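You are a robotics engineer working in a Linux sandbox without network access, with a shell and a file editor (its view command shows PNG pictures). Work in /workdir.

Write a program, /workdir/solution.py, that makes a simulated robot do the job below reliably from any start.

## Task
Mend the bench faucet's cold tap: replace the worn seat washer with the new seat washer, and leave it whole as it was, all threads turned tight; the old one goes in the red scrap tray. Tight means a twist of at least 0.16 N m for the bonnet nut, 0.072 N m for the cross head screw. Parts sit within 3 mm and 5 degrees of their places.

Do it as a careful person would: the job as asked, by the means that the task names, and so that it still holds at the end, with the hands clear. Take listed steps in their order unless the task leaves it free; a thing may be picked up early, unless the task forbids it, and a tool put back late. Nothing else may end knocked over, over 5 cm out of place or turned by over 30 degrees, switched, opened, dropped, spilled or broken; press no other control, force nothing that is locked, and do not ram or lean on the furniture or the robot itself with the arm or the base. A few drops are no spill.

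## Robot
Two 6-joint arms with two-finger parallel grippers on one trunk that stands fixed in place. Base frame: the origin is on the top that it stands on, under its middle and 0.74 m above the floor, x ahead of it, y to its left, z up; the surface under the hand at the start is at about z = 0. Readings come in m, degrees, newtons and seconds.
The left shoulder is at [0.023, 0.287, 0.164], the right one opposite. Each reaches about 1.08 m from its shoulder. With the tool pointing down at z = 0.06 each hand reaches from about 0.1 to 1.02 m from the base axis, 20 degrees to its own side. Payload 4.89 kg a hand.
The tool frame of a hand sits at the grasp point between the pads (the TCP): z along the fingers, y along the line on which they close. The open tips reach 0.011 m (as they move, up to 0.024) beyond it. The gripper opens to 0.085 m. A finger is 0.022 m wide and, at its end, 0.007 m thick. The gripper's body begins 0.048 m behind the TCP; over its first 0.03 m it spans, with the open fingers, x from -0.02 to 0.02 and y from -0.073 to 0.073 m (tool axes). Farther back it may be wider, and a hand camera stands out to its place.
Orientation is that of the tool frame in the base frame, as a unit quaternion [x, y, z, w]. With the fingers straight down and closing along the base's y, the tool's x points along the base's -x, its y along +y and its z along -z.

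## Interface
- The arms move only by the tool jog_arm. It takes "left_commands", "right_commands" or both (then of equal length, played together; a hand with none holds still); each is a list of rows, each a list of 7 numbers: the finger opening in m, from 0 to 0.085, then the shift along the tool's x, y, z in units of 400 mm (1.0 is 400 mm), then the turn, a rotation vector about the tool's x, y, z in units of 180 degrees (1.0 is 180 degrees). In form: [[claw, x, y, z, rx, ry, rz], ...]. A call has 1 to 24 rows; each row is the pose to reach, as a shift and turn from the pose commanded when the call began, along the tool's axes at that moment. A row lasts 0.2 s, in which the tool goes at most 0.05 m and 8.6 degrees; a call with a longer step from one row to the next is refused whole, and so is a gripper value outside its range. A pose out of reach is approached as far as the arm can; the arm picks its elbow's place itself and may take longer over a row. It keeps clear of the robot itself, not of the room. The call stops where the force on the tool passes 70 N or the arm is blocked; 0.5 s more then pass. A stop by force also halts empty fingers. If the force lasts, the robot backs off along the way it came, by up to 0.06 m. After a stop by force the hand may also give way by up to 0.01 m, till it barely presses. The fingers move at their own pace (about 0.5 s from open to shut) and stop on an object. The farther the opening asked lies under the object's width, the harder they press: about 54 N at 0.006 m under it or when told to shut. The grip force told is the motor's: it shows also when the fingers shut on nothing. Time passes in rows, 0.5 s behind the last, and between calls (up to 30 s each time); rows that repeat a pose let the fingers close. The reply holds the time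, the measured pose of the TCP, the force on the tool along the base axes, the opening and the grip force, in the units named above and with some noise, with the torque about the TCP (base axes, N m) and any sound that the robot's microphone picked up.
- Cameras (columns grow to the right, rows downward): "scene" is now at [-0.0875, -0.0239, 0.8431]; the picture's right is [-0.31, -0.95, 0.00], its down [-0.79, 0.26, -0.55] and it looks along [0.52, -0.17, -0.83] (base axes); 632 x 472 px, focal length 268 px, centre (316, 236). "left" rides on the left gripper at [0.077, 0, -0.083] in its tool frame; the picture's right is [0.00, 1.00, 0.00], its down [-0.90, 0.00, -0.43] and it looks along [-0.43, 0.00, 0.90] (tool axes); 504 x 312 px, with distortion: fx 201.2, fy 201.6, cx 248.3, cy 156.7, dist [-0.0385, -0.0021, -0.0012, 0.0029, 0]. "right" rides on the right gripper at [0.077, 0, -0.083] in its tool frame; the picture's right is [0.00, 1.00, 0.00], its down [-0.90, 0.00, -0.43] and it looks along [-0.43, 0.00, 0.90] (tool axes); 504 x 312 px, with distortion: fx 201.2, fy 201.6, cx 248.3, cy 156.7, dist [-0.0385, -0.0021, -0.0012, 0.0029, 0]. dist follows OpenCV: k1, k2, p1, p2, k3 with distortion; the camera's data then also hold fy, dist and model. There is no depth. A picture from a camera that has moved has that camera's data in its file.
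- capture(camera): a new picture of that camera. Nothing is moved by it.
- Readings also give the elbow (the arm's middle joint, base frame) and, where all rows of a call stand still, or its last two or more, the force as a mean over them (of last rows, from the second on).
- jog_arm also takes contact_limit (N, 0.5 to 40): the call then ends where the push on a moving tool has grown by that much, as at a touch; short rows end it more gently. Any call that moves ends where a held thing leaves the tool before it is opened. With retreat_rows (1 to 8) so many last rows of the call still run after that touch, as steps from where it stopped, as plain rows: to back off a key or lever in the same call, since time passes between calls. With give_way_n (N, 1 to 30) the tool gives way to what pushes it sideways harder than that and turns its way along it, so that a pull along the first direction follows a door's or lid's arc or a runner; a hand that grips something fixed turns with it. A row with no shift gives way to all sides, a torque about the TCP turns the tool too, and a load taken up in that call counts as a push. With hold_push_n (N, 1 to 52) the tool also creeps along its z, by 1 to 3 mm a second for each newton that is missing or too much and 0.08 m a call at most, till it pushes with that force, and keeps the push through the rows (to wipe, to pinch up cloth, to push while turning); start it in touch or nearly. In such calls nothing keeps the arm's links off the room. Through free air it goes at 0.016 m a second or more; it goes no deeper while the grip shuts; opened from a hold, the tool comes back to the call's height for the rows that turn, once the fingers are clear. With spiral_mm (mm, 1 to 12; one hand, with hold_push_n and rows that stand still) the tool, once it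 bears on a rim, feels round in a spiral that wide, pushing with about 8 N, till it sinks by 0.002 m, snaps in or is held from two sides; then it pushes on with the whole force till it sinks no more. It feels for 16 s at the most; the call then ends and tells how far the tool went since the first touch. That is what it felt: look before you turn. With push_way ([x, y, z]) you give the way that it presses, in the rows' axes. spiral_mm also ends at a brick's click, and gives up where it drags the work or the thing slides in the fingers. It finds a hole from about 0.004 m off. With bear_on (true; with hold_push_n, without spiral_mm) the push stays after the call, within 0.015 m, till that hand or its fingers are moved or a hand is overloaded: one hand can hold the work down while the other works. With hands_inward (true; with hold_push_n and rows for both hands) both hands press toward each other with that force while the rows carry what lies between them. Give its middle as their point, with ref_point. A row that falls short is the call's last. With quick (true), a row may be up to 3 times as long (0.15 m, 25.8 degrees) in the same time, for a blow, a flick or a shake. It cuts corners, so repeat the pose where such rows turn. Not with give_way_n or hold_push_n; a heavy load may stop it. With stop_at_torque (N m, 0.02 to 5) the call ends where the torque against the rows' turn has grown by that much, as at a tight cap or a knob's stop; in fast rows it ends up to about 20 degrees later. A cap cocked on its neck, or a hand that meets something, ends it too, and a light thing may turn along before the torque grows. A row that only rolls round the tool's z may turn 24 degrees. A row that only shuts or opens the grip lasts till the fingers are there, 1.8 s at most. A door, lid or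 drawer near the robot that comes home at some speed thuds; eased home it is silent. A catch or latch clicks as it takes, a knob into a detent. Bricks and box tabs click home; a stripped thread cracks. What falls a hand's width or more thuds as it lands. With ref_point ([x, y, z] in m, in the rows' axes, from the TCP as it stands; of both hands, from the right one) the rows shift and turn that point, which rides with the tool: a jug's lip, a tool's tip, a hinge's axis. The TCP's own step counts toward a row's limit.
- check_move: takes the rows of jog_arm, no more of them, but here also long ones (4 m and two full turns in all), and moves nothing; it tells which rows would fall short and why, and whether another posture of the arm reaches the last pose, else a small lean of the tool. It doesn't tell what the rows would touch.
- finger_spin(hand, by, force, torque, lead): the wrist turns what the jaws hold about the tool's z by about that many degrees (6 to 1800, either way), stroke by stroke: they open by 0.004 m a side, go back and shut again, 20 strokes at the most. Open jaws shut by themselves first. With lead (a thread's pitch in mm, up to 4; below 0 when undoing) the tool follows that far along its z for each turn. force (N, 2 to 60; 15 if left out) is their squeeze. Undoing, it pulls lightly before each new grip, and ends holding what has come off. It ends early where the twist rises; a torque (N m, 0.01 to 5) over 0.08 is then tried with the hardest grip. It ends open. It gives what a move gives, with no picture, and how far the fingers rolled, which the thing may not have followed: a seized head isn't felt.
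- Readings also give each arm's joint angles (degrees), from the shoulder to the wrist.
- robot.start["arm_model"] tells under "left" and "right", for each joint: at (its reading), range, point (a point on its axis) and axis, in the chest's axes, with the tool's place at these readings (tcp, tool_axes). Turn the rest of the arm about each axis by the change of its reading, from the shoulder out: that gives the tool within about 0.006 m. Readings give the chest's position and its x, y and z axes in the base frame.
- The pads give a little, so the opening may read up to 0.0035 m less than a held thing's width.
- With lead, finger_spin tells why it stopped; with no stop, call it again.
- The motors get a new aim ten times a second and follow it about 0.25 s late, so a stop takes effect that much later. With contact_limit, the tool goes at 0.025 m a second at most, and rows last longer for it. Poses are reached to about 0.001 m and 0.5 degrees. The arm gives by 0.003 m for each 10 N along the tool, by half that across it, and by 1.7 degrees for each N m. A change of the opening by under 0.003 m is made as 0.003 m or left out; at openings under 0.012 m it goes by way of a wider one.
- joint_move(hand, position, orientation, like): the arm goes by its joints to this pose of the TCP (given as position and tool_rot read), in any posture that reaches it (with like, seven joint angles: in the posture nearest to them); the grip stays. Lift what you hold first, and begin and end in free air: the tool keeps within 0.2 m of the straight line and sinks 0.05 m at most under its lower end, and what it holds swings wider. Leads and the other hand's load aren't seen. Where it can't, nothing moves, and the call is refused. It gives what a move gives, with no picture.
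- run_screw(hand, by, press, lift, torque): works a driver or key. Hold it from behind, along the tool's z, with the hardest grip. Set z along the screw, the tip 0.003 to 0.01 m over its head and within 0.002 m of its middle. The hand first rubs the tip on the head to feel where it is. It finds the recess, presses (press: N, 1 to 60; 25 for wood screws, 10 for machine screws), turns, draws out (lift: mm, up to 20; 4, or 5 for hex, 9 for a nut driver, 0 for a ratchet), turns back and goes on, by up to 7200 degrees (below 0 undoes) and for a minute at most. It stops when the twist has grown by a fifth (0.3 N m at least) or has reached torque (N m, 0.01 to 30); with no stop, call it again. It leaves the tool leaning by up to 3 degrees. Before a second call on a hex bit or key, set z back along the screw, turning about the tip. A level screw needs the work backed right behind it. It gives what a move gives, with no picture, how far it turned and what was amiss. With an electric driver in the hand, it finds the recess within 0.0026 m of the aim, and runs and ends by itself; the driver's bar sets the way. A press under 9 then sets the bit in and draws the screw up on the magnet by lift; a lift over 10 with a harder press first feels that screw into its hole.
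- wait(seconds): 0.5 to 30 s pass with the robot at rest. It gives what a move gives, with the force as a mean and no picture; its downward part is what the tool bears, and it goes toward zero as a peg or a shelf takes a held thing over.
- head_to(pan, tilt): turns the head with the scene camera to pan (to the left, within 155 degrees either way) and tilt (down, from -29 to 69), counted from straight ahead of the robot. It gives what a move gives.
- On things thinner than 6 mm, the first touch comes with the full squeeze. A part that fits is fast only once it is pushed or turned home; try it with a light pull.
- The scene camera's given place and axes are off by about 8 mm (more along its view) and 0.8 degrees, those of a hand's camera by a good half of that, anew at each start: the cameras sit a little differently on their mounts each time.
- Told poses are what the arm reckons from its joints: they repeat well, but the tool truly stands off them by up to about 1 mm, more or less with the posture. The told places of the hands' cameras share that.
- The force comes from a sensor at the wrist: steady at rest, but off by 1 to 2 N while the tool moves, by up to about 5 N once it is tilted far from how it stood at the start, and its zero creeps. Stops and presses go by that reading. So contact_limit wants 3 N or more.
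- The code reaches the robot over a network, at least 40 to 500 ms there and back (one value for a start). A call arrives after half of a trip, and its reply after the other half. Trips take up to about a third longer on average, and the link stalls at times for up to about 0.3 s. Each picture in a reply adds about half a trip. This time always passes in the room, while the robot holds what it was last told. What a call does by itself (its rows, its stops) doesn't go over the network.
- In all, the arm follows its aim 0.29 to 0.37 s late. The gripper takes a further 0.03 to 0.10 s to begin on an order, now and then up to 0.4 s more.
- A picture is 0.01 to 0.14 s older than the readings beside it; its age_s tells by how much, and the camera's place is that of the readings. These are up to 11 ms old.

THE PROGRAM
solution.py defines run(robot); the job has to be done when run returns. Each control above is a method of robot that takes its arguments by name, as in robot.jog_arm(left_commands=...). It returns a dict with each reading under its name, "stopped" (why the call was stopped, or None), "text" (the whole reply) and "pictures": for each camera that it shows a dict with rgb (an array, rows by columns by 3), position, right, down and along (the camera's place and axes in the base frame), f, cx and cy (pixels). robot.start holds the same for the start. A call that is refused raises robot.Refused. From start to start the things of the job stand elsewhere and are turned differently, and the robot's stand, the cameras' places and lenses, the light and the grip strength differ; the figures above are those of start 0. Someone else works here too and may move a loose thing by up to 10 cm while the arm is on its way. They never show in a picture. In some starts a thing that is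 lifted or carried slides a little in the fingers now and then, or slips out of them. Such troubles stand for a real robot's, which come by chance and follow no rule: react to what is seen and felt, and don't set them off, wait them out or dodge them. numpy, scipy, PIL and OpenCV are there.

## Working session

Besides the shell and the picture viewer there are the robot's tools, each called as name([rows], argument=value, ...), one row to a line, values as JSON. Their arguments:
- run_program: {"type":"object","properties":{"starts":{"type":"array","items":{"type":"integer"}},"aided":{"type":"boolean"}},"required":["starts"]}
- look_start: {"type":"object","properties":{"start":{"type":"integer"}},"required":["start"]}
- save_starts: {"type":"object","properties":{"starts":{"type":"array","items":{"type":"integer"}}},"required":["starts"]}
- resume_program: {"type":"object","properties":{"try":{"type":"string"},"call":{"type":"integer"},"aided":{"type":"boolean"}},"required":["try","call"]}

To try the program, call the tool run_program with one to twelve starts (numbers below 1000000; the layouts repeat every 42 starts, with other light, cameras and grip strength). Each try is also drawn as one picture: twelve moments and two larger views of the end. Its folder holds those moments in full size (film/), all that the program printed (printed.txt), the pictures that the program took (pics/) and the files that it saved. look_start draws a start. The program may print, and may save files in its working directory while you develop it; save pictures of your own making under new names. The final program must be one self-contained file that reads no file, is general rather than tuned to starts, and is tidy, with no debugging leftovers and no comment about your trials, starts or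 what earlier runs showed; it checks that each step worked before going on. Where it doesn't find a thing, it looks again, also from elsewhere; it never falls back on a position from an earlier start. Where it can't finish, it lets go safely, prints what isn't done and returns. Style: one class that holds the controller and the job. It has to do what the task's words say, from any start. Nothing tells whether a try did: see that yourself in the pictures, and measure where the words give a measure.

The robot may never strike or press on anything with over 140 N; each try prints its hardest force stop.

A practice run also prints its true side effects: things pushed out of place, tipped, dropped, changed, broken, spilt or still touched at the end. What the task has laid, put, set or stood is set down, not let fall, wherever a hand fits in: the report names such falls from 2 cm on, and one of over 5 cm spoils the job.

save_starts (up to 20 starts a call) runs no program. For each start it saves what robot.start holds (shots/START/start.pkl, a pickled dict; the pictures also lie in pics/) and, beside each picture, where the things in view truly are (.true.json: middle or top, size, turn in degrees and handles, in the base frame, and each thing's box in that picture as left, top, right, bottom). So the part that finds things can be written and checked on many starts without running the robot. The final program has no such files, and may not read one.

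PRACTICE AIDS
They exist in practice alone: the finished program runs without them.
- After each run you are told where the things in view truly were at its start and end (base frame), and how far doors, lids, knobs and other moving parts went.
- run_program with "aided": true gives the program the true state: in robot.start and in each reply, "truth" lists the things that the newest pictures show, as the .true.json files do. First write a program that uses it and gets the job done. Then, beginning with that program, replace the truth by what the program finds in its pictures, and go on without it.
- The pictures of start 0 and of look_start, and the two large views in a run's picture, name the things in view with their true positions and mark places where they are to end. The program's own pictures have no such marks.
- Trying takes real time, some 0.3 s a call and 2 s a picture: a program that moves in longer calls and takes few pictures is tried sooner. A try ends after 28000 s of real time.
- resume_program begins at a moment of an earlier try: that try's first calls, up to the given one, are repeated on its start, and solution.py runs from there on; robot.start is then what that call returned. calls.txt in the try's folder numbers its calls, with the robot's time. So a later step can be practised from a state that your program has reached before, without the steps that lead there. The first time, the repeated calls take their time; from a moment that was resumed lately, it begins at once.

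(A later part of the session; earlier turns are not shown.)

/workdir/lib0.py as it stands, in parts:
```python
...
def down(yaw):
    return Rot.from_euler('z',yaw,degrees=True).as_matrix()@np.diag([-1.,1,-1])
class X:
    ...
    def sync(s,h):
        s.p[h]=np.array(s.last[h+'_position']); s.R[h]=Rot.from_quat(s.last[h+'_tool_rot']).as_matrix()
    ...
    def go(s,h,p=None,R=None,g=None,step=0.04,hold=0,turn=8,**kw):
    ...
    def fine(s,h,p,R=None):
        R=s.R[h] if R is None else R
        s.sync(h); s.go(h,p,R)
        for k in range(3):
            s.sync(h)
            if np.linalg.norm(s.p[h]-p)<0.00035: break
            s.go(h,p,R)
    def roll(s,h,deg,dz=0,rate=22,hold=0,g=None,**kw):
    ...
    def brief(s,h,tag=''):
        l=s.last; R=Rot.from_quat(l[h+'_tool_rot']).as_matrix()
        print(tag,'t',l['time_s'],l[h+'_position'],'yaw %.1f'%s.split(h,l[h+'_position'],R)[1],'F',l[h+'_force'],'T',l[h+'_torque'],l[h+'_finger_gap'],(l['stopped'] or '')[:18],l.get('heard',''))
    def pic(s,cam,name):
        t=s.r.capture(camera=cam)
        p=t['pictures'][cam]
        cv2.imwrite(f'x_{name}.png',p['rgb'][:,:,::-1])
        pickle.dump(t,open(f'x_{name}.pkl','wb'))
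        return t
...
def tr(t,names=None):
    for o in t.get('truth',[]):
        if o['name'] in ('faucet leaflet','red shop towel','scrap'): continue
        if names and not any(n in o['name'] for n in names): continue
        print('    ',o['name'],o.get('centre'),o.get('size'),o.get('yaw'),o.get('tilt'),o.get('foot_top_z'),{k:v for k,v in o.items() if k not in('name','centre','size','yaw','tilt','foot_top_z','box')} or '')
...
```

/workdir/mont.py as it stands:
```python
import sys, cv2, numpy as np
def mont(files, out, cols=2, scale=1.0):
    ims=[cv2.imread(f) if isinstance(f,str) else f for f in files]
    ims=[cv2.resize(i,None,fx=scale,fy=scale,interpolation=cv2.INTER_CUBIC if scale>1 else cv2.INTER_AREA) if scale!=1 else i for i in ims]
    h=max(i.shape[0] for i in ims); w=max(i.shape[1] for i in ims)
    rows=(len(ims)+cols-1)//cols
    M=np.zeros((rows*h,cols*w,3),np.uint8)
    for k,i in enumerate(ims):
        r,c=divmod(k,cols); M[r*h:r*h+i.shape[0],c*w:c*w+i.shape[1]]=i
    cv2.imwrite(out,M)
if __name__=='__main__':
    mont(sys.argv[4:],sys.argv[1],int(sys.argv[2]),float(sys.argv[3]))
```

```bash
cd /workdir; cat runs/016*/printed.txt | cut -c1-130 | head -70
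```

```text
 t 839.3 [0.3076, -0.0397, 0.1501] yaw 105.7 F [0.4, -0.7, -1.1] T [0.08, 0.06, 0.01] 0.0281  
down t 841.5 [0.3074, -0.0387, 0.125] yaw 105.8 F [-0.2, 2.0, -1.0] T [0.07, 0.05, 0.01] 0.0281 stopped in row 8 ( 
     bonnet nut [0.307, -0.04, 0.106] [0.028, 0.032, 0.026] 16.0 1 [0.092, 0.119] 
 t 843.0 [0.3074, -0.0387, 0.125] yaw 105.8 F [-0.2, 4.4, 3.3] T [0.12, 0.07, 0.0] 0.0281  
turn t 844.6 [0.3076, -0.0388, 0.1231] yaw 46.2 F [1.1, 3.7, -1.7] T [-0.03, 0.08, 0.05] 0.0281  
turn t 846.3 [0.3078, -0.0393, 0.1229] yaw -14.0 F [1.2, 3.5, -2.3] T [-0.01, 0.1, 0.04] 0.0281  
turn t 848.0 [0.3073, -0.0397, 0.1227] yaw -74.1 F [0.5, -0.5, -4.0] T [0.02, 0.13, -0.01] 0.0281  
turn t 849.7 [0.3068, -0.0396, 0.1225] yaw -134.1 F [0.0, -0.7, -4.3] T [0.12, 0.06, -0.02] 0.0281  
     bonnet nut [0.307, -0.04, 0.103] [0.028, 0.032, 0.026] 136.0 0 [0.09, 0.116] 
grip t 859.3 [0.3076, -0.0406, 0.122] yaw 105.7 F [-0.2, 0.4, 0.0] T [0.15, 0.13, 0.01] 0.0281  
turn t 861.0 [0.3062, -0.0401, 0.1217] yaw 45.5 F [-3.4, 0.7, -0.4] T [0.08, 0.12, 0.04] 0.0281  
turn t 862.6 [0.3059, -0.0388, 0.1216] yaw -14.1 F [-5.9, 6.2, 1.0] T [0.06, 0.23, 0.05] 0.0281  
turn t 864.3 [0.3069, -0.038, 0.1213] yaw -74.5 F [-2.4, 11.6, 1.8] T [0.08, 0.29, 0.04] 0.0281  
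turn t 866.0 [0.3082, -0.0382, 0.1211] yaw -134.4 F [0.0, 5.9, 0.5] T [0.25, 0.03, 0.03] 0.0281  
     bench faucet [0.301, 0.018, 0.077] [0.25, 0.188, 0.155] -114.0 0 [0.0, 0.155] 
     cold stem cartridge [0.307, -0.04, 0.114] [0.021, 0.021, 0.041] -112.0 0 [0.093, 0.134] 
     bonnet nut [0.307, -0.04, 0.102] [0.028, 0.032, 0.026] -104.0 0 [0.089, 0.115] 
     faucet parts board [0.313, 0.366, 0.03] [0.24, 0.3, 0.059] -80.0 0 [0.0, 0.059] 
grip t 875.2 [0.3076, -0.0403, 0.1206] yaw 106.4 F [0.4, -0.6, -0.3] T [0.02, 0.09, 0.03] 0.0281  
turn t 876.9 [0.3064, -0.0399, 0.1205] yaw 45.8 F [-3.0, 0.3, -0.4] T [0.09, 0.32, 0.05] 0.0281  
turn t 878.5 [0.3062, -0.039, 0.1201] yaw -14.3 F [-2.7, 3.3, -0.2] T [0.04, 0.33, 0.02] 0.0281  
turn t 880.2 [0.3068, -0.0379, 0.1198] yaw -74.5 F [-2.3, 6.8, 0.9] T [0.28, 0.32, 0.02] 0.0281  
turn t 881.9 [0.308, -0.0382, 0.1196] yaw -133.8 F [1.5, 4.4, -0.6] T [0.32, 0.4, 0.02] 0.0281  
     bench faucet [0.301, 0.018, 0.077] [0.25, 0.188, 0.155] -114.0 0 [0.0, 0.155] 
     cold stem cartridge [0.307, -0.04, 0.114] [0.021, 0.021, 0.041] -112.0 0 [0.093, 0.134] 
     bonnet nut [0.307, -0.04, 0.101] [0.028, 0.032, 0.026] 16.0 0 [0.088, 0.114] 
     faucet parts board [0.313, 0.366, 0.03] [0.24, 0.3, 0.059] -80.0 0 [0.0, 0.059] 
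grip t 892.0 [0.3077, -0.0401, 0.1199] yaw 106.1 F [3.3, 0.1, -0.7] T [0.1, 0.06, 0.02] 0.0281  
turn t 893.2 [0.3074, -0.0401, 0.1199] yaw 91.1 F [5.0, -1.0, -1.0] T [0.09, 0.1, 0.02] 0.0281  
turn t 894.5 [0.3071, -0.0401, 0.1198] yaw 76.4 F [0.1, -0.4, -0.4] T [0.05, 0.07, 0.03] 0.0281  
turn t 895.8 [0.3069, -0.04, 0.1198] yaw 61.1 F [-0.1, -0.2, -0.4] T [0.06, 0.1, -0.01] 0.0281  
turn t 897.0 [0.3066, -0.04, 0.1196] yaw 46.3 F [-0.5, 0.0, -0.2] T [0.11, 0.09, -0.03] 0.0281  
turn t 898.3 [0.3064, -0.0398, 0.1195] yaw 30.9 F [-0.9, 0.8, 2.1] T [0.12, 0.07, 0.03] 0.0281  
turn t 899.6 [0.3063, -0.0396, 0.1195] yaw 15.9 F [-5.4, 8.2, 5.8] T [-0.3, -0.08, 0.04] 0.0281  
turn t 900.9 [0.3061, -0.0394, 0.1194] yaw 0.8 F [-2.9, 5.4, 3.5] T [0.08, 0.35, 0.06] 0.0281  
turn t 902.1 [0.3062, -0.0391, 0.1193] yaw -14.0 F [-3.3, 2.9, 2.7] T [0.37, 0.12, 0.0] 0.0281  
turn t 903.4 [0.3062, -0.0387, 0.1194] yaw -29.2 F [-3.2, 7.5, 3.3] T [0.31, 0.03, 0.03] 0.0281  
turn t 904.7 [0.3064, -0.0385, 0.1193] yaw -44.0 F [-2.9, 8.1, 3.5] T [0.27, 0.04, 0.03] 0.0281  
turn t 905.9 [0.3066, -0.0383, 0.1193] yaw -58.9 F [0.4, 7.1, 2.9] T [0.34, 0.02, 0.04] 0.0281  
turn t 907.2 [0.307, -0.0381, 0.1191] yaw -74.2 F [0.9, 7.2, 2.7] T [0.29, 0.1, 0.03] 0.0281  
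turn t 908.5 [0.3073, -0.038, 0.119] yaw -89.0 F [0.1, 7.0, 2.9] T [0.27, -0.01, 0.03] 0.0281  
turn t 909.8 [0.3073, -0.0383, 0.1192] yaw -103.9 F [0.7, 6.6, 3.0] T [0.26, 0.03, 0.03] 0.0281  
turn t 911.0 [0.3076, -0.0384, 0.1191] yaw -118.9 F [3.1, 6.0, 1.9] T [0.26, -0.2, 0.01] 0.0281  
turn t 912.3 [0.3078, -0.0386, 0.119] yaw -133.8 F [1.2, 8.5, 3.3] T [-0.29, -0.35, 0.05] 0.0281  
     bench faucet [0.301, 0.018, 0.077] [0.25, 0.188, 0.155] -114.0 0 [0.0, 0.155] 
     cold stem cartridge [0.307, -0.04, 0.114] [0.021, 0.021, 0.041] -112.0 0 [0.093, 0.134] 
     bonnet nut [0.307, -0.04, 0.1] [0.028, 0.032, 0.026] 136.0 0 [0.087, 0.113] 
     faucet parts board [0.313, 0.366, 0.03] [0.24, 0.3, 0.059] -80.0 0 [0.0, 0.059] 
grip t 919.7 [0.3076, -0.0405, 0.1192] yaw 105.7 F [0.4, -0.9, -0.9] T [0.09, 0.04, 0.0] 0.0281  
turn t 921.0 [0.3073, -0.0405, 0.1192] yaw 90.6 F [-0.7, -0.5, -0.5] T [0.02, 0.07, 0.01] 0.0281  
turn t 922.3 [0.3069, -0.0405, 0.1193] yaw 75.8 F [-0.5, -0.1, -0.6] T [0.03, 0.1, 0.0] 0.0281  
turn t 923.6 [0.3066, -0.0404, 0.1192] yaw 60.8 F [-3.1, 0.0, 0.0] T [0.06, 0.1, 0.05] 0.0281  
turn t 924.8 [0.3063, -0.0403, 0.1189] yaw 45.8 F [-4.5, 0.1, 0.3] T [0.13, -0.01, 0.04] 0.0281  
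turn t 926.1 [0.3061, -0.04, 0.1188] yaw 30.7 F [-4.1, 0.7, 0.0] T [0.07, 0.02, 0.04] 0.0281  
turn t 927.4 [0.3058, -0.0395, 0.1188] yaw 15.5 F [-7.1, 1.9, 2.4] T [0.07, 0.05, 0.06] 0.0281  
turn t 928.6 [0.3058, -0.0392, 0.1188] yaw 1.1 F [-7.4, 6.0, 3.5] T [0.03, 0.02, 0.19] 0.0281  
turn t 929.9 [0.3061, -0.0388, 0.1187] yaw -13.7 F [-7.4, 4.3, 3.7] T [0.3, -0.01, 0.32] 0.0281  
     bench faucet [0.301, 0.018, 0.077] [0.25, 0.188, 0.155] -114.0 0 [0.0, 0.155] 
     cold stem cartridge [0.307, -0.04, 0.114] [0.021, 0.021, 0.041] -112.0 0 [0.093, 0.134] 
     bonnet nut [0.307, -0.04, 0.099] [0.028, 0.032, 0.026] 16.0 0 [0.086, 0.113] 
     faucet parts board [0.313, 0.366, 0.03] [0.24, 0.3, 0.059] -80.0 0 [0.0, 0.059] 
```

```bash
cd /workdir; cat lib0.py > solution.py; cat >> solution.py <<'EOF'
def run(robot):
    x=X(robot); h='left'; x.g[h]=0
    H=np.array([0.3072,-0.0392,0.0]); Z=np.array([0,0,1.])
    x.roll(h,0,0,g=0.040,hold=2); x.fine(h,H+0.1188*Z,down(106)); x.roll(h,0,0,g=0,hold=3); x.brief(h,'grip')
    for k in range(8):
        x.roll(h,0,-0.002,hold=2); x.brief(h,'pull')
        if x.last[h+'_position'][2]>0.121: break
    t=x.pic('right','r5'); tr(t,['nut','faucet'])
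    x.roll(h,0,0.002*(k+1),hold=2)
    for k in range(16):
        x.roll(h,10,0,hold=2); x.brief(h,'turn')
    t=x.pic('right','r5'); tr(t,['nut','faucet','cart'])
EOF
tail -1 runs/016*/calls.txt
```

```text
410 930.0 s capture
```

resume_program(try="016_start4", call=410, aided=true)

```text
start 4: the program ran to its end; ended at 969 s after 30 calls; force stops 0; side effects: bf bonnet is still touched; picture: runs/017_start4/film.png
truly, at the start (base frame, m): bench faucet middle [0.301, 0.018, 0.077], turned -114.0 degrees; new seat washer middle [0.24, 0.387, 0.015], turned 81.0 degrees; fluted cold handle middle [0.308, -0.04, 0.116], turned -114.0 degrees; blue button cap middle [0.308, -0.04, 0.144], turned -114.0 degrees; scrap top [0.31, -0.283, 0.004], turned -103.0 degrees; faucet leaflet middle [0.616, 0.075, 0.133], turned -90.0 degrees; short cross screwdriver middle [0.376, 0.357, 0.086], turned -80.0 degrees; red scrap tray middle [0.31, -0.283, 0.011], turned -103.0 degrees
truly, at the end (base frame, m): bench faucet middle [0.3, 0.018, 0.077], turned -114.0 degrees; fluted cold handle middle [0.442, 0.219, 0.024], turned -179.0 degrees; blue button cap middle [0.441, 0.149, 0.007], turned -114.0 degrees; cold stem cartridge middle [0.306, -0.04, 0.114], turned -113.0 degrees; bonnet nut middle [0.306, -0.04, 0.099], turned 13.0 degrees; worn seat washer middle [0.48, 0.11, 0.006], turned -180.0 degrees; scrap top [0.31, -0.283, 0.004], turned -103.0 degrees; red scrap tray middle [0.31, -0.283, 0.011], turned -103.0 degrees; faucet leaflet middle [0.616, 0.075, 0.133], turned -90.0 degrees; short cross screwdriver middle [0.377, 0.356, 0.086], turned -80.0 degrees; faucet parts board middle [0.313, 0.366, 0.03], turned -80.0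 degrees; red shop towel middle [0.323, -0.524, 0.018], its own corners [[0.279, -0.515, 0.001], [0.243, -0.582, 0.015], [0.361, -0.673, 0.003], [0.341, -0.397, 0.001]], 33% lying open
.05, 0.09, 0.02] 0.0281  
pull t 944.5 [0.3072, -0.0386, 0.1198] yaw 105.9 F [2.0, 1.2, -31.0] T [-0.04, 0.19, -0.02] 0.0281  
pull t 945.8 [0.307, -0.0384, 0.1208] yaw 105.9 F [2.5, 3.9, -33.2] T [-0.03, 0.15, -0.03] 0.0281  
pull t 947.1 [0.3071, -0.0379, 0.1225] yaw 106.0 F [1.6, 4.1, -32.8] T [-0.08, 0.14, -0.02] 0.0281  
     bench faucet [0.301, 0.019, 0.08] [0.25, 0.188, 0.155] -114.0 1 [0.0, 0.159] 
     bonnet nut [0.307, -0.039, 0.103] [0.028, 0.032, 0.026] 16.0 1 [0.089, 0.116] 
     faucet parts board [0.313, 0.366, 0.03] [0.24, 0.3, 0.059] -80.0 0 [0.0, 0.059] 
turn t 949.8 [0.3062, -0.0408, 0.1193] yaw 97.6 F [-6.5, -1.0, -8.4] T [-0.06, 0.21, 0.89] 0.0293  
turn t 951.1 [0.3062, -0.0414, 0.1196] yaw 87.1 F [-8.0, -2.8, -7.3] T [0.01, 0.23, 0.73] 0.0312  
turn t 952.3 [0.306, -0.0412, 0.1198] yaw 76.7 F [-6.2, -1.3, -5.0] T [0.01, 0.4, 0.47] 0.0319  
turn t 953.6 [0.3058, -0.0408, 0.1205] yaw 66.0 F [-9.9, 0.2, -4.6] T [0.01, 0.28, 0.24] 0.0319  
turn t 954.9 [0.3056, -0.0402, 0.1205] yaw 55.7 F [-6.0, 2.7, -4.7] T [0.16, 0.25, 0.0] 0.0307  
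turn t 956.2 [0.3055, -0.0402, 0.1207] yaw 45.3 F [-9.9, 3.2, -1.5] T [0.27, 0.24, -0.28] 0.0283  
turn t 957.4 [0.3058, -0.0398, 0.1207] yaw 37.4 F [-8.2, 4.9, -2.1] T [0.16, 0.44, 0.89] 0.0295  
turn t 958.7 [0.3069, -0.0393, 0.1209] yaw 27.1 F [-4.8, 5.8, -2.6] T [0.18, 0.19, 0.68] 0.0312  
turn t 960.0 [0.3077, -0.0392, 0.1211] yaw 16.6 F [-4.4, 5.5, -2.8] T [0.23, 0.16, 0.46] 0.0319  
turn t 961.2 [0.3083, -0.0395, 0.1211] yaw 6.5 F [-0.7, 5.7, -3.1] T [0.15, 0.2, 0.23] 0.0319  
turn t 962.5 [0.3081, -0.0398, 0.1213] yaw -4.2 F [-1.1, 5.0, -4.0] T [0.23, 0.02, -0.03] 0.0307  
turn t 963.8 [0.3084, -0.0401, 0.1217] yaw -14.7 F [2.3, -2.7, 1.6] T [0.14, 0.03, -0.25] 0.0283  
turn t 965.0 [0.3082, -0.0403, 0.1214] yaw -22.4 F [1.1, -3.3, 1.3] T [0.04, 0.12, 0.88] 0.0293  
turn t 966.3 [0.3078, -0.0406, 0.1209] yaw -33.0 F [-0.8, -3.2, 1.6] T [-0.01, 0.12, 0.69] 0.0312  
turn t 967.6 [0.3071, -0.0404, 0.1207] yaw -43.6 F [-0.9, -3.2, 2.5] T [0.13, 0.06, 0.43] 0.0324  
turn t 968.9 [0.3068, -0.0403, 0.1205] yaw -54.1 F [-1.6, -3.3, 0.3] T [0.07, 0.06, 0.27] 0.0319  
     bench faucet [0.3, 0.018, 0.077] [0.25, 0.188, 0.155] -114.0 0 [0.0, 0.155] 
     cold stem cartridge [0.306, -0.04, 0.114] [0.021, 0.021, 0.041] -113.0 0 [0.093, 0.134] 
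     bonnet nut [0.306, -0.04, 0.099] [0.028, 0.032, 0.026] 13.0 0 [0.086, 0.113] 
     faucet parts board [0.313, 0.366, 0.03] [0.24, 0.3, 0.059] -80.0 0 [0.0, 0.059]
```

```bash
cd /workdir; cat runs/017*/printed.txt | cut -c1-130 | head -16
```

```text
grip t 938.2 [0.3071, -0.0391, 0.1187] yaw 105.9 F [-0.9, -1.1, -0.5] T [0.04, 0.14, -0.02] 0.0281  
pull t 939.5 [0.307, -0.0391, 0.1187] yaw 105.9 F [1.3, -1.1, -6.9] T [0.05, 0.15, -0.01] 0.0281  
pull t 940.7 [0.307, -0.0391, 0.1187] yaw 106.0 F [1.3, -1.0, -13.5] T [0.01, 0.06, 0.01] 0.0281  
pull t 942.0 [0.307, -0.0391, 0.1187] yaw 106.0 F [1.8, -1.2, -20.3] T [-0.01, 0.11, 0.01] 0.0281  
pull t 943.3 [0.307, -0.0391, 0.1187] yaw 106.0 F [2.0, -1.9, -27.0] T [0.05, 0.09, 0.02] 0.0281  
pull t 944.5 [0.3072, -0.0386, 0.1198] yaw 105.9 F [2.0, 1.2, -31.0] T [-0.04, 0.19, -0.02] 0.0281  
pull t 945.8 [0.307, -0.0384, 0.1208] yaw 105.9 F [2.5, 3.9, -33.2] T [-0.03, 0.15, -0.03] 0.0281  
pull t 947.1 [0.3071, -0.0379, 0.1225] yaw 106.0 F [1.6, 4.1, -32.8] T [-0.08, 0.14, -0.02] 0.0281  
     bench faucet [0.301, 0.019, 0.08] [0.25, 0.188, 0.155] -114.0 1 [0.0, 0.159] 
     bonnet nut [0.307, -0.039, 0.103] [0.028, 0.032, 0.026] 16.0 1 [0.089, 0.116] 
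     faucet parts board [0.313, 0.366, 0.03] [0.24, 0.3, 0.059] -80.0 0 [0.0, 0.059] 
turn t 949.8 [0.3062, -0.0408, 0.1193] yaw 97.6 F [-6.5, -1.0, -8.4] T [-0.06, 0.21, 0.89] 0.0293  
turn t 951.1 [0.3062, -0.0414, 0.1196] yaw 87.1 F [-8.0, -2.8, -7.3] T [0.01, 0.23, 0.73] 0.0312  
turn t 952.3 [0.306, -0.0412, 0.1198] yaw 76.7 F [-6.2, -1.3, -5.0] T [0.01, 0.4, 0.47] 0.0319  
turn t 953.6 [0.3058, -0.0408, 0.1205] yaw 66.0 F [-9.9, 0.2, -4.6] T [0.01, 0.28, 0.24] 0.0319  
turn t 954.9 [0.3056, -0.0402, 0.1205] yaw 55.7 F [-6.0, 2.7, -4.7] T [0.16, 0.25, 0.0] 0.0307  
```

```bash
cd /workdir; cat lib0.py > solution.py; cat >> solution.py <<'EOF'
def run(robot):
    x=X(robot); h='left'; x.g[h]=0
    H=np.array([0.3072,-0.0392,0.0]); Z=np.array([0,0,1.])
    x.roll(h,0,0,g=0.045,hold=2); x.sync(h); x.go(h,H+0.22*Z,down(0))
    P=np.array([0.4408,0.2194,0]); x.go(h,P+0.22*Z,g=0.06); x.fine(h,P+0.07*Z); x.fine(h,P+0.0391*Z); x.roll(h,0,0,g=0,hold=4); x.brief(h,'grip')
    x.go(h,P+0.23*Z); x.go(h,H+0.23*Z,down(66)); x.fine(h,H+0.18*Z); t=x.pic('right','r0'); tr(t,['handle','head'])
    x.go(h,H+0.128*Z,step=0.005,contact_limit=5); x.brief(h,'down'); t=x.pic('right','r1'); tr(t,['handle','head'])
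    for k in range(3):
        x.roll(h,0,0.002,hold=2); x.brief(h,'push')
    x.roll(h,0,-0.006,hold=1); x.roll(h,0,0,g=0.06,hold=3); x.fine(h,H+0.18*Z); t=x.pic(h,'l0'); tr(t,['handle','head'])
    S=np.array([0.3773,0.3571,0])
    x.go(h,H+0.22*Z); x.go(h,S+0.22*Z,down(-20),0.05); x.fine(h,S+0.17*Z); x.fine(h,S+0.124*Z); x.roll(h,0,0,g=0,hold=4); x.brief(h,'grip')
    x.go(h,S+0.19*Z,step=0.015); x.go(h,S+0.29*Z); x.go(h,H+0.29*Z,down(100))
    for yaw in (100,10,-80,-170):
        x.fine(h,H+0.26*Z,down(yaw)); t=x.pic('right',f'd{yaw}'); tr(t,['driver'])
    x.fine(h,H+0.26*Z,down(100)); x.pic(h,'l1')
EOF
```

```text
(no output)
```

resume_program(try="016_start4", call=410, aided=true)

```text
start 4: the program ran to its end; ended at 1013 s after 64 calls; force stops 0; side effects: bf driver is still touched; picture: runs/018_start4/film.png
truly, at the start (base frame, m): bench faucet middle [0.301, 0.018, 0.077], turned -114.0 degrees; new seat washer middle [0.24, 0.387, 0.015], turned 81.0 degrees; fluted cold handle middle [0.308, -0.04, 0.116], turned -114.0 degrees; blue button cap middle [0.308, -0.04, 0.144], turned -114.0 degrees; scrap top [0.31, -0.283, 0.004], turned -103.0 degrees; faucet leaflet middle [0.616, 0.075, 0.133], turned -90.0 degrees; short cross screwdriver middle [0.376, 0.357, 0.086], turned -80.0 degrees; red scrap tray middle [0.31, -0.283, 0.011], turned -103.0 degrees
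truly, at the end (base frame, m): bench faucet middle [0.301, 0.018, 0.077], turned -114.0 degrees; fluted cold handle middle [0.308, -0.04, 0.116], turned -113.0 degrees; blue button cap middle [0.441, 0.149, 0.007], turned -114.0 degrees; bonnet nut middle [0.307, -0.04, 0.099], turned 16.0 degrees; cross head screw middle [0.307, -0.04, 0.138], turned 117.0 degrees; worn seat washer middle [0.48, 0.11, 0.006], turned -180.0 degrees; scrap top [0.31, -0.283, 0.004], turned -103.0 degrees; short cross screwdriver middle [0.307, -0.04, 0.221], turned 40.0 degrees; red scrap tray middle [0.31, -0.283, 0.011], turned -103.0 degrees; faucet leaflet middle [0.616, 0.075, 0.133], turned -90.0 degrees; red shop towel middle [0.323, -0.524, 0.018], its own corners [[0.279, -0.515, 0.001], [0.243, -0.582, 0.015], [0.361, -0.673, 0.003], [0.341, -0.397, 0.001]], 33% lying open
grip t 945.0 [0.4414, 0.2199, 0.0394] yaw 0.1 F [0.4, -0.7, -1.0] T [0.0, 0.08, 0.0] 0.0396  
     fluted cold handle [0.307, -0.04, 0.165] [0.04, 0.04, 0.048] -113.0 0 [0.14, 0.189] 
     cross head screw [0.308, -0.041, 0.182] [0.009, 0.009, 0.015] 117.0 0 [0.175, 0.19] 
down t 956.2 [0.3078, -0.0389, 0.1312] yaw 66.0 F [0.7, -0.7, 0.1] T [0.1, 0.14, 0.02] 0.0396 stopped in row 11  
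     fluted cold handle [0.308, -0.04, 0.116] [0.04, 0.04, 0.048] -113.0 0 [0.092, 0.141] 
     cross head screw [0.307, -0.04, 0.138] [0.009, 0.009, 0.015] 117.0 0 [0.131, 0.146] 
push t 957.6 [0.3078, -0.039, 0.1312] yaw 66.0 F [-0.1, 0.2, 4.9] T [0.16, 0.14, 0.03] 0.0396  
push t 958.9 [0.3078, -0.039, 0.1312] yaw 66.0 F [-1.2, 1.7, 9.9] T [0.13, 0.14, 0.02] 0.0396  
push t 960.2 [0.3078, -0.0391, 0.1312] yaw 66.0 F [-2.1, 2.5, 15.0] T [0.2, 0.17, 0.02] 0.0396  
     fluted cold handle [0.308, -0.04, 0.116] [0.04, 0.04, 0.048] -113.0 0 [0.092, 0.14] 
     cross head screw [0.307, -0.04, 0.138] [0.009, 0.009, 0.015] 117.0 0 [0.131, 0.146] 
grip t 977.3 [0.3772, 0.3577, 0.1245] yaw -20.1 F [0.3, -0.9, 1.9] T [0.08, 0.09, 0.01] 0.0259  
     short cross screwdriver [0.307, -0.04, 0.221] [0.03, 0.027, 0.137] 40.0 2 [0.151, 0.29] 
     short cross screwdriver [0.307, -0.04, 0.221] [0.03, 0.027, 0.137] -50.0 2 [0.152, 0.29] 
     short cross screwdriver [0.307, -0.04, 0.221] [0.03, 0.027, 0.137] -140.0 2 [0.152, 0.29] 
     short cross screwdriver [0.307, -0.04, 0.221] [0.03, 0.027, 0.137] 130.0 2 [0.152, 0.29]
```

```bash
cd /workdir; tail -1 runs/018*/calls.txt; rm v/m.png; python3 -c "
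import cv2
from mont import mont
f=[f'runs/018_start4/x_{i}.png' for i in ('l0','l1','d100','d10','d-80','d-170')]
mont([cv2.imread(i)[::-1,::-1][100:190,207:297].copy() for i in f],'v/m.png',3,4)
"
```

```text
474 1012.6 s capture
```

View /workdir/v/m.png

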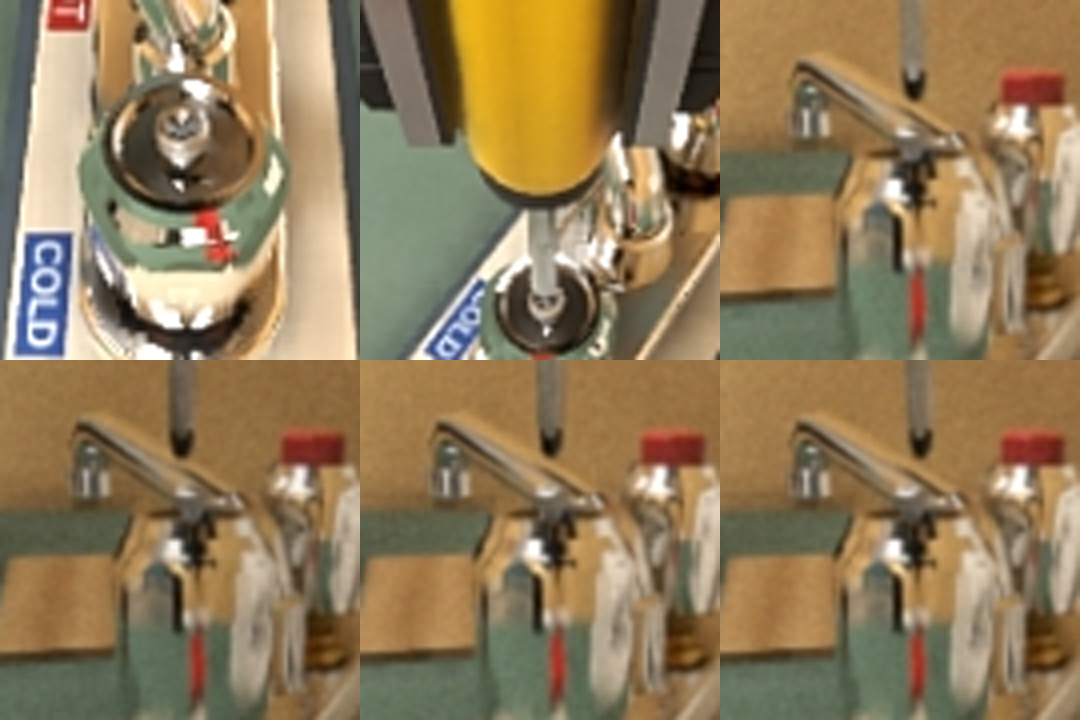

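```bash
cd /workdir && ls && cat lib0.py && ls runs && cat tab.py mont.py
```

```text
lib0.py
mont.py
pics
runs
shots
solution.py
start0
tab.py
v
import numpy as np, cv2, pickle, time
from scipy.spatial.transform import Rotation as Rot
def down(yaw):
    return Rot.from_euler('z',yaw,degrees=True).as_matrix()@np.diag([-1.,1,-1])
class X:
    def __init__(s,robot):
        s.r=robot; s.last=robot.start; s.n=0
        s.p={h:np.array(s.last[h+'_position']) for h in ('left','right')}
        s.R={h:Rot.from_quat(s.last[h+'_tool_rot']).as_matrix() for h in ('left','right')}
        s.g={h:min(0.085,s.last[h+'_finger_gap']) for h in ('left','right')}
    def sync(s,h):
        s.p[h]=np.array(s.last[h+'_position']); s.R[h]=Rot.from_quat(s.last[h+'_tool_rot']).as_matrix()
    def show(s,h,tag=''):
        l=s.last
        print(tag,'t',l['time_s'],'p',l[h+'_position'],'q',l[h+'_tool_rot'],'F',l[h+'_force'],'T',l[h+'_torque'],'gap',l[h+'_finger_gap'],'gf',l[h+'_gripper_force'],(l['stopped'] or '')[:18])
    def heading(s,h,p):
        sg=1 if h=='left' else -1
        d=np.array(p[:2])-[0.06,0.42*sg]
        return np.degrees(np.arctan2(d[1],d[0])+sg*np.arcsin(min(1,0.1333/np.linalg.norm(d))))
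    def split(s,h,p,R):
        z=R[:,2]; ax=np.cross([0,0,-1.],z); n=np.linalg.norm(ax)
        lean=ax/n*np.arctan2(n,-z[2]) if n>1e-9 else np.zeros(3)
        F=Rot.from_rotvec(-lean).as_matrix()@R
        yaw=np.degrees(np.arctan2(-F[1,0],-F[0,0])); th=s.heading(h,p)
        return lean,th+(yaw-th+180)%360-180
    def yaw(s,h): return s.split(h,s.p[h],s.R[h])[1]
    def go(s,h,p=None,R=None,g=None,step=0.04,hold=0,turn=8,**kw):
        p=s.p[h] if p is None else np.array(p,float); R=s.R[h] if R is None else R
        if g is not None: s.g[h]=g
        p0=s.p[h].copy(); l0,y0=s.split(h,p0,s.R[h]); l1,y1=s.split(h,p,R)
        assert abs(y1-s.heading(h,p))<174,(y1,s.heading(h,p))
        n=max(1,int(np.ceil(max(np.linalg.norm(p-p0)/step,np.hypot(y1-y0,np.degrees(np.linalg.norm(l1-l0)))/turn))))
        path=[(p0+(p-p0)*u,Rot.from_rotvec(l0+(l1-l0)*u).as_matrix()@down(y0+(y1-y0)*u)) for u in np.arange(1,n+1)/n]
        path+=[path[-1]]*hold
        per=min(24,int(170/max(1e-6,abs(y1-y0)/n))) 
        while path:
            part,path=path[:per],path[per:]
            rows=[[float(v) for v in (s.g[h],*(s.R[h].T@(q-s.p[h])/0.4),*(Rot.from_matrix(s.R[h].T@Q).as_rotvec()/np.pi))] for q,Q in part]
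            s.last=s.r.jog_arm(**{h+'_commands':rows},**kw)
            if s.last['stopped']:
                s.sync(h)
                if 'contact_limit' not in kw and 'stop_at_torque' not in kw: raise RuntimeError(s.last['stopped'])
                return s.last
            s.p[h],s.R[h]=part[-1]
            if 'hold_push_n' in kw or 'give_way_n' in kw: s.sync(h)
            elif np.linalg.norm(s.p[h]-s.last[h+'_position'])>0.02: raise RuntimeError('off '+s.last['text'])
        return s.last
    def fine(s,h,p,R=None):
        R=s.R[h] if R is None else R
        s.sync(h); s.go(h,p,R)
        for k in range(3):
            s.sync(h)
            if np.linalg.norm(s.p[h]-p)<0.00035: break
            s.go(h,p,R)
    def roll(s,h,deg,dz=0,rate=22,hold=0,g=None,**kw):
        "deg>0 is clockwise from above"
        if g is not None: s.g[h]=g
        n=max(1,int(np.ceil(abs(deg)/rate)))
        rows=[[s.g[h],0,0,dz*k/n/0.4,0,0,deg*k/n/180] for k in range(1,n+1)]
        rows+=[rows[-1]]*hold
        s.last=s.r.jog_arm(**{h+'_commands':[[float(v) for v in r] for r in rows]},**kw)
        if s.last['stopped'] or kw: s.sync(h)
        else:
            s.p[h]=s.p[h]+s.R[h][:,2]*dz; s.R[h]=s.R[h]@Rot.from_euler('z',deg,degrees=True).as_matrix()
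    def brief(s,h,tag=''):
        l=s.last; R=Rot.from_quat(l[h+'_tool_rot']).as_matrix()
        print(tag,'t',l['time_s'],l[h+'_position'],'yaw %.1f'%s.split(h,l[h+'_position'],R)[1],'F',l[h+'_force'],'T',l[h+'_torque'],l[h+'_finger_gap'],(l['stopped'] or '')[:18],l.get('heard',''))
    def pic(s,cam,name):
        t=s.r.capture(camera=cam)
        p=t['pictures'][cam]
        cv2.imwrite(f'x_{name}.png',p['rgb'][:,:,::-1])
        pickle.dump(t,open(f'x_{name}.pkl','wb'))
        return t
    def aim(s,h,target,dist,yaw=0,pitch=0):
        "camera looks at target from dist; pitch tilts the tool about its y"
        R=down(yaw)@Rot.from_euler('y',pitch,degrees=True).as_matrix()
        c=np.array(target)-dist*(R@np.array([-0.43,0,0.903]))
        return c-R@np.array([0.077,0,-0.083]),R
def tip(g): return 0.011+np.sqrt(0.0575**2-(g/2-0.0055)**2)-0.044
def tr(t,names=None):
    for o in t.get('truth',[]):
        if o['name'] in ('faucet leaflet','red shop towel','scrap'): continue
        if names and not any(n in o['name'] for n in names): continue
        print('    ',o['name'],o.get('centre'),o.get('size'),o.get('yaw'),o.get('tilt'),o.get('foot_top_z'),{k:v for k,v in o.items() if k not in('name','centre','size','yaw','tilt','foot_top_z','box')} or '')
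def extra(t):
    keys=[k for k in t if not k.startswith(('left_','right_','chest','head','pictures','truth','text','time_s','stopped')) and 'joints allow' not in k]
    print('   extra',{k:t[k] for k in keys})
def tail(t):
    print('   |',' | '.join(l for l in t['text'].split('\n') if not l.startswith(('left_','right_','chest','head pan','time_s','left joints','right joints')))[:230])
004_start0
005_start4
006_start4
007_start4
008_start4
009_start4
010_start4
011_start4
012_start4
013_start4
014_start4
015_start4
016_start4
017_start4
018_start4
import json,pickle
for s in range(42):
    T={}
    for c in ('scene','left','right'):
        for o in json.load(open(f'shots/{s}/pics/000_{c}.true.json'))['things']: T[o['name']]=o
    def g(n):
        o=T.get(n)
        if not o: return ' '*20
        return '%6.3f %6.3f %5.0f '%(o['centre'][0],o['centre'][1],o.get('yaw',0))
    extra=[n for n in T if n not in ('bench faucet','fluted cold handle','blue button cap','scrap','faucet leaflet','short cross screwdriver','red scrap tray','faucet parts board','new seat washer','red shop towel')]
    print('%2d'%s,'H',g('fluted cold handle'),'S',g('short cross screwdriver'),'B',g('faucet parts board'),'W',g('new seat washer'),'T',g('red scrap tray'),'L',g('faucet leaflet'),extra)
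import sys, cv2, numpy as np
def mont(files, out, cols=2, scale=1.0):
    ims=[cv2.imread(f) if isinstance(f,str) else f for f in files]
    ims=[cv2.resize(i,None,fx=scale,fy=scale,interpolation=cv2.INTER_CUBIC if scale>1 else cv2.INTER_AREA) if scale!=1 else i for i in ims]
    h=max(i.shape[0] for i in ims); w=max(i.shape[1] for i in ims)
    rows=(len(ims)+cols-1)//cols
    M=np.zeros((rows*h,cols*w,3),np.uint8)
    for k,i in enumerate(ims):
        r,c=divmod(k,cols); M[r*h:r*h+i.shape[0],c*w:c*w+i.shape[1]]=i
    cv2.imwrite(out,M)
if __name__=='__main__':
    mont(sys.argv[4:],sys.argv[1],int(sys.argv[2]),float(sys.argv[3]))
```

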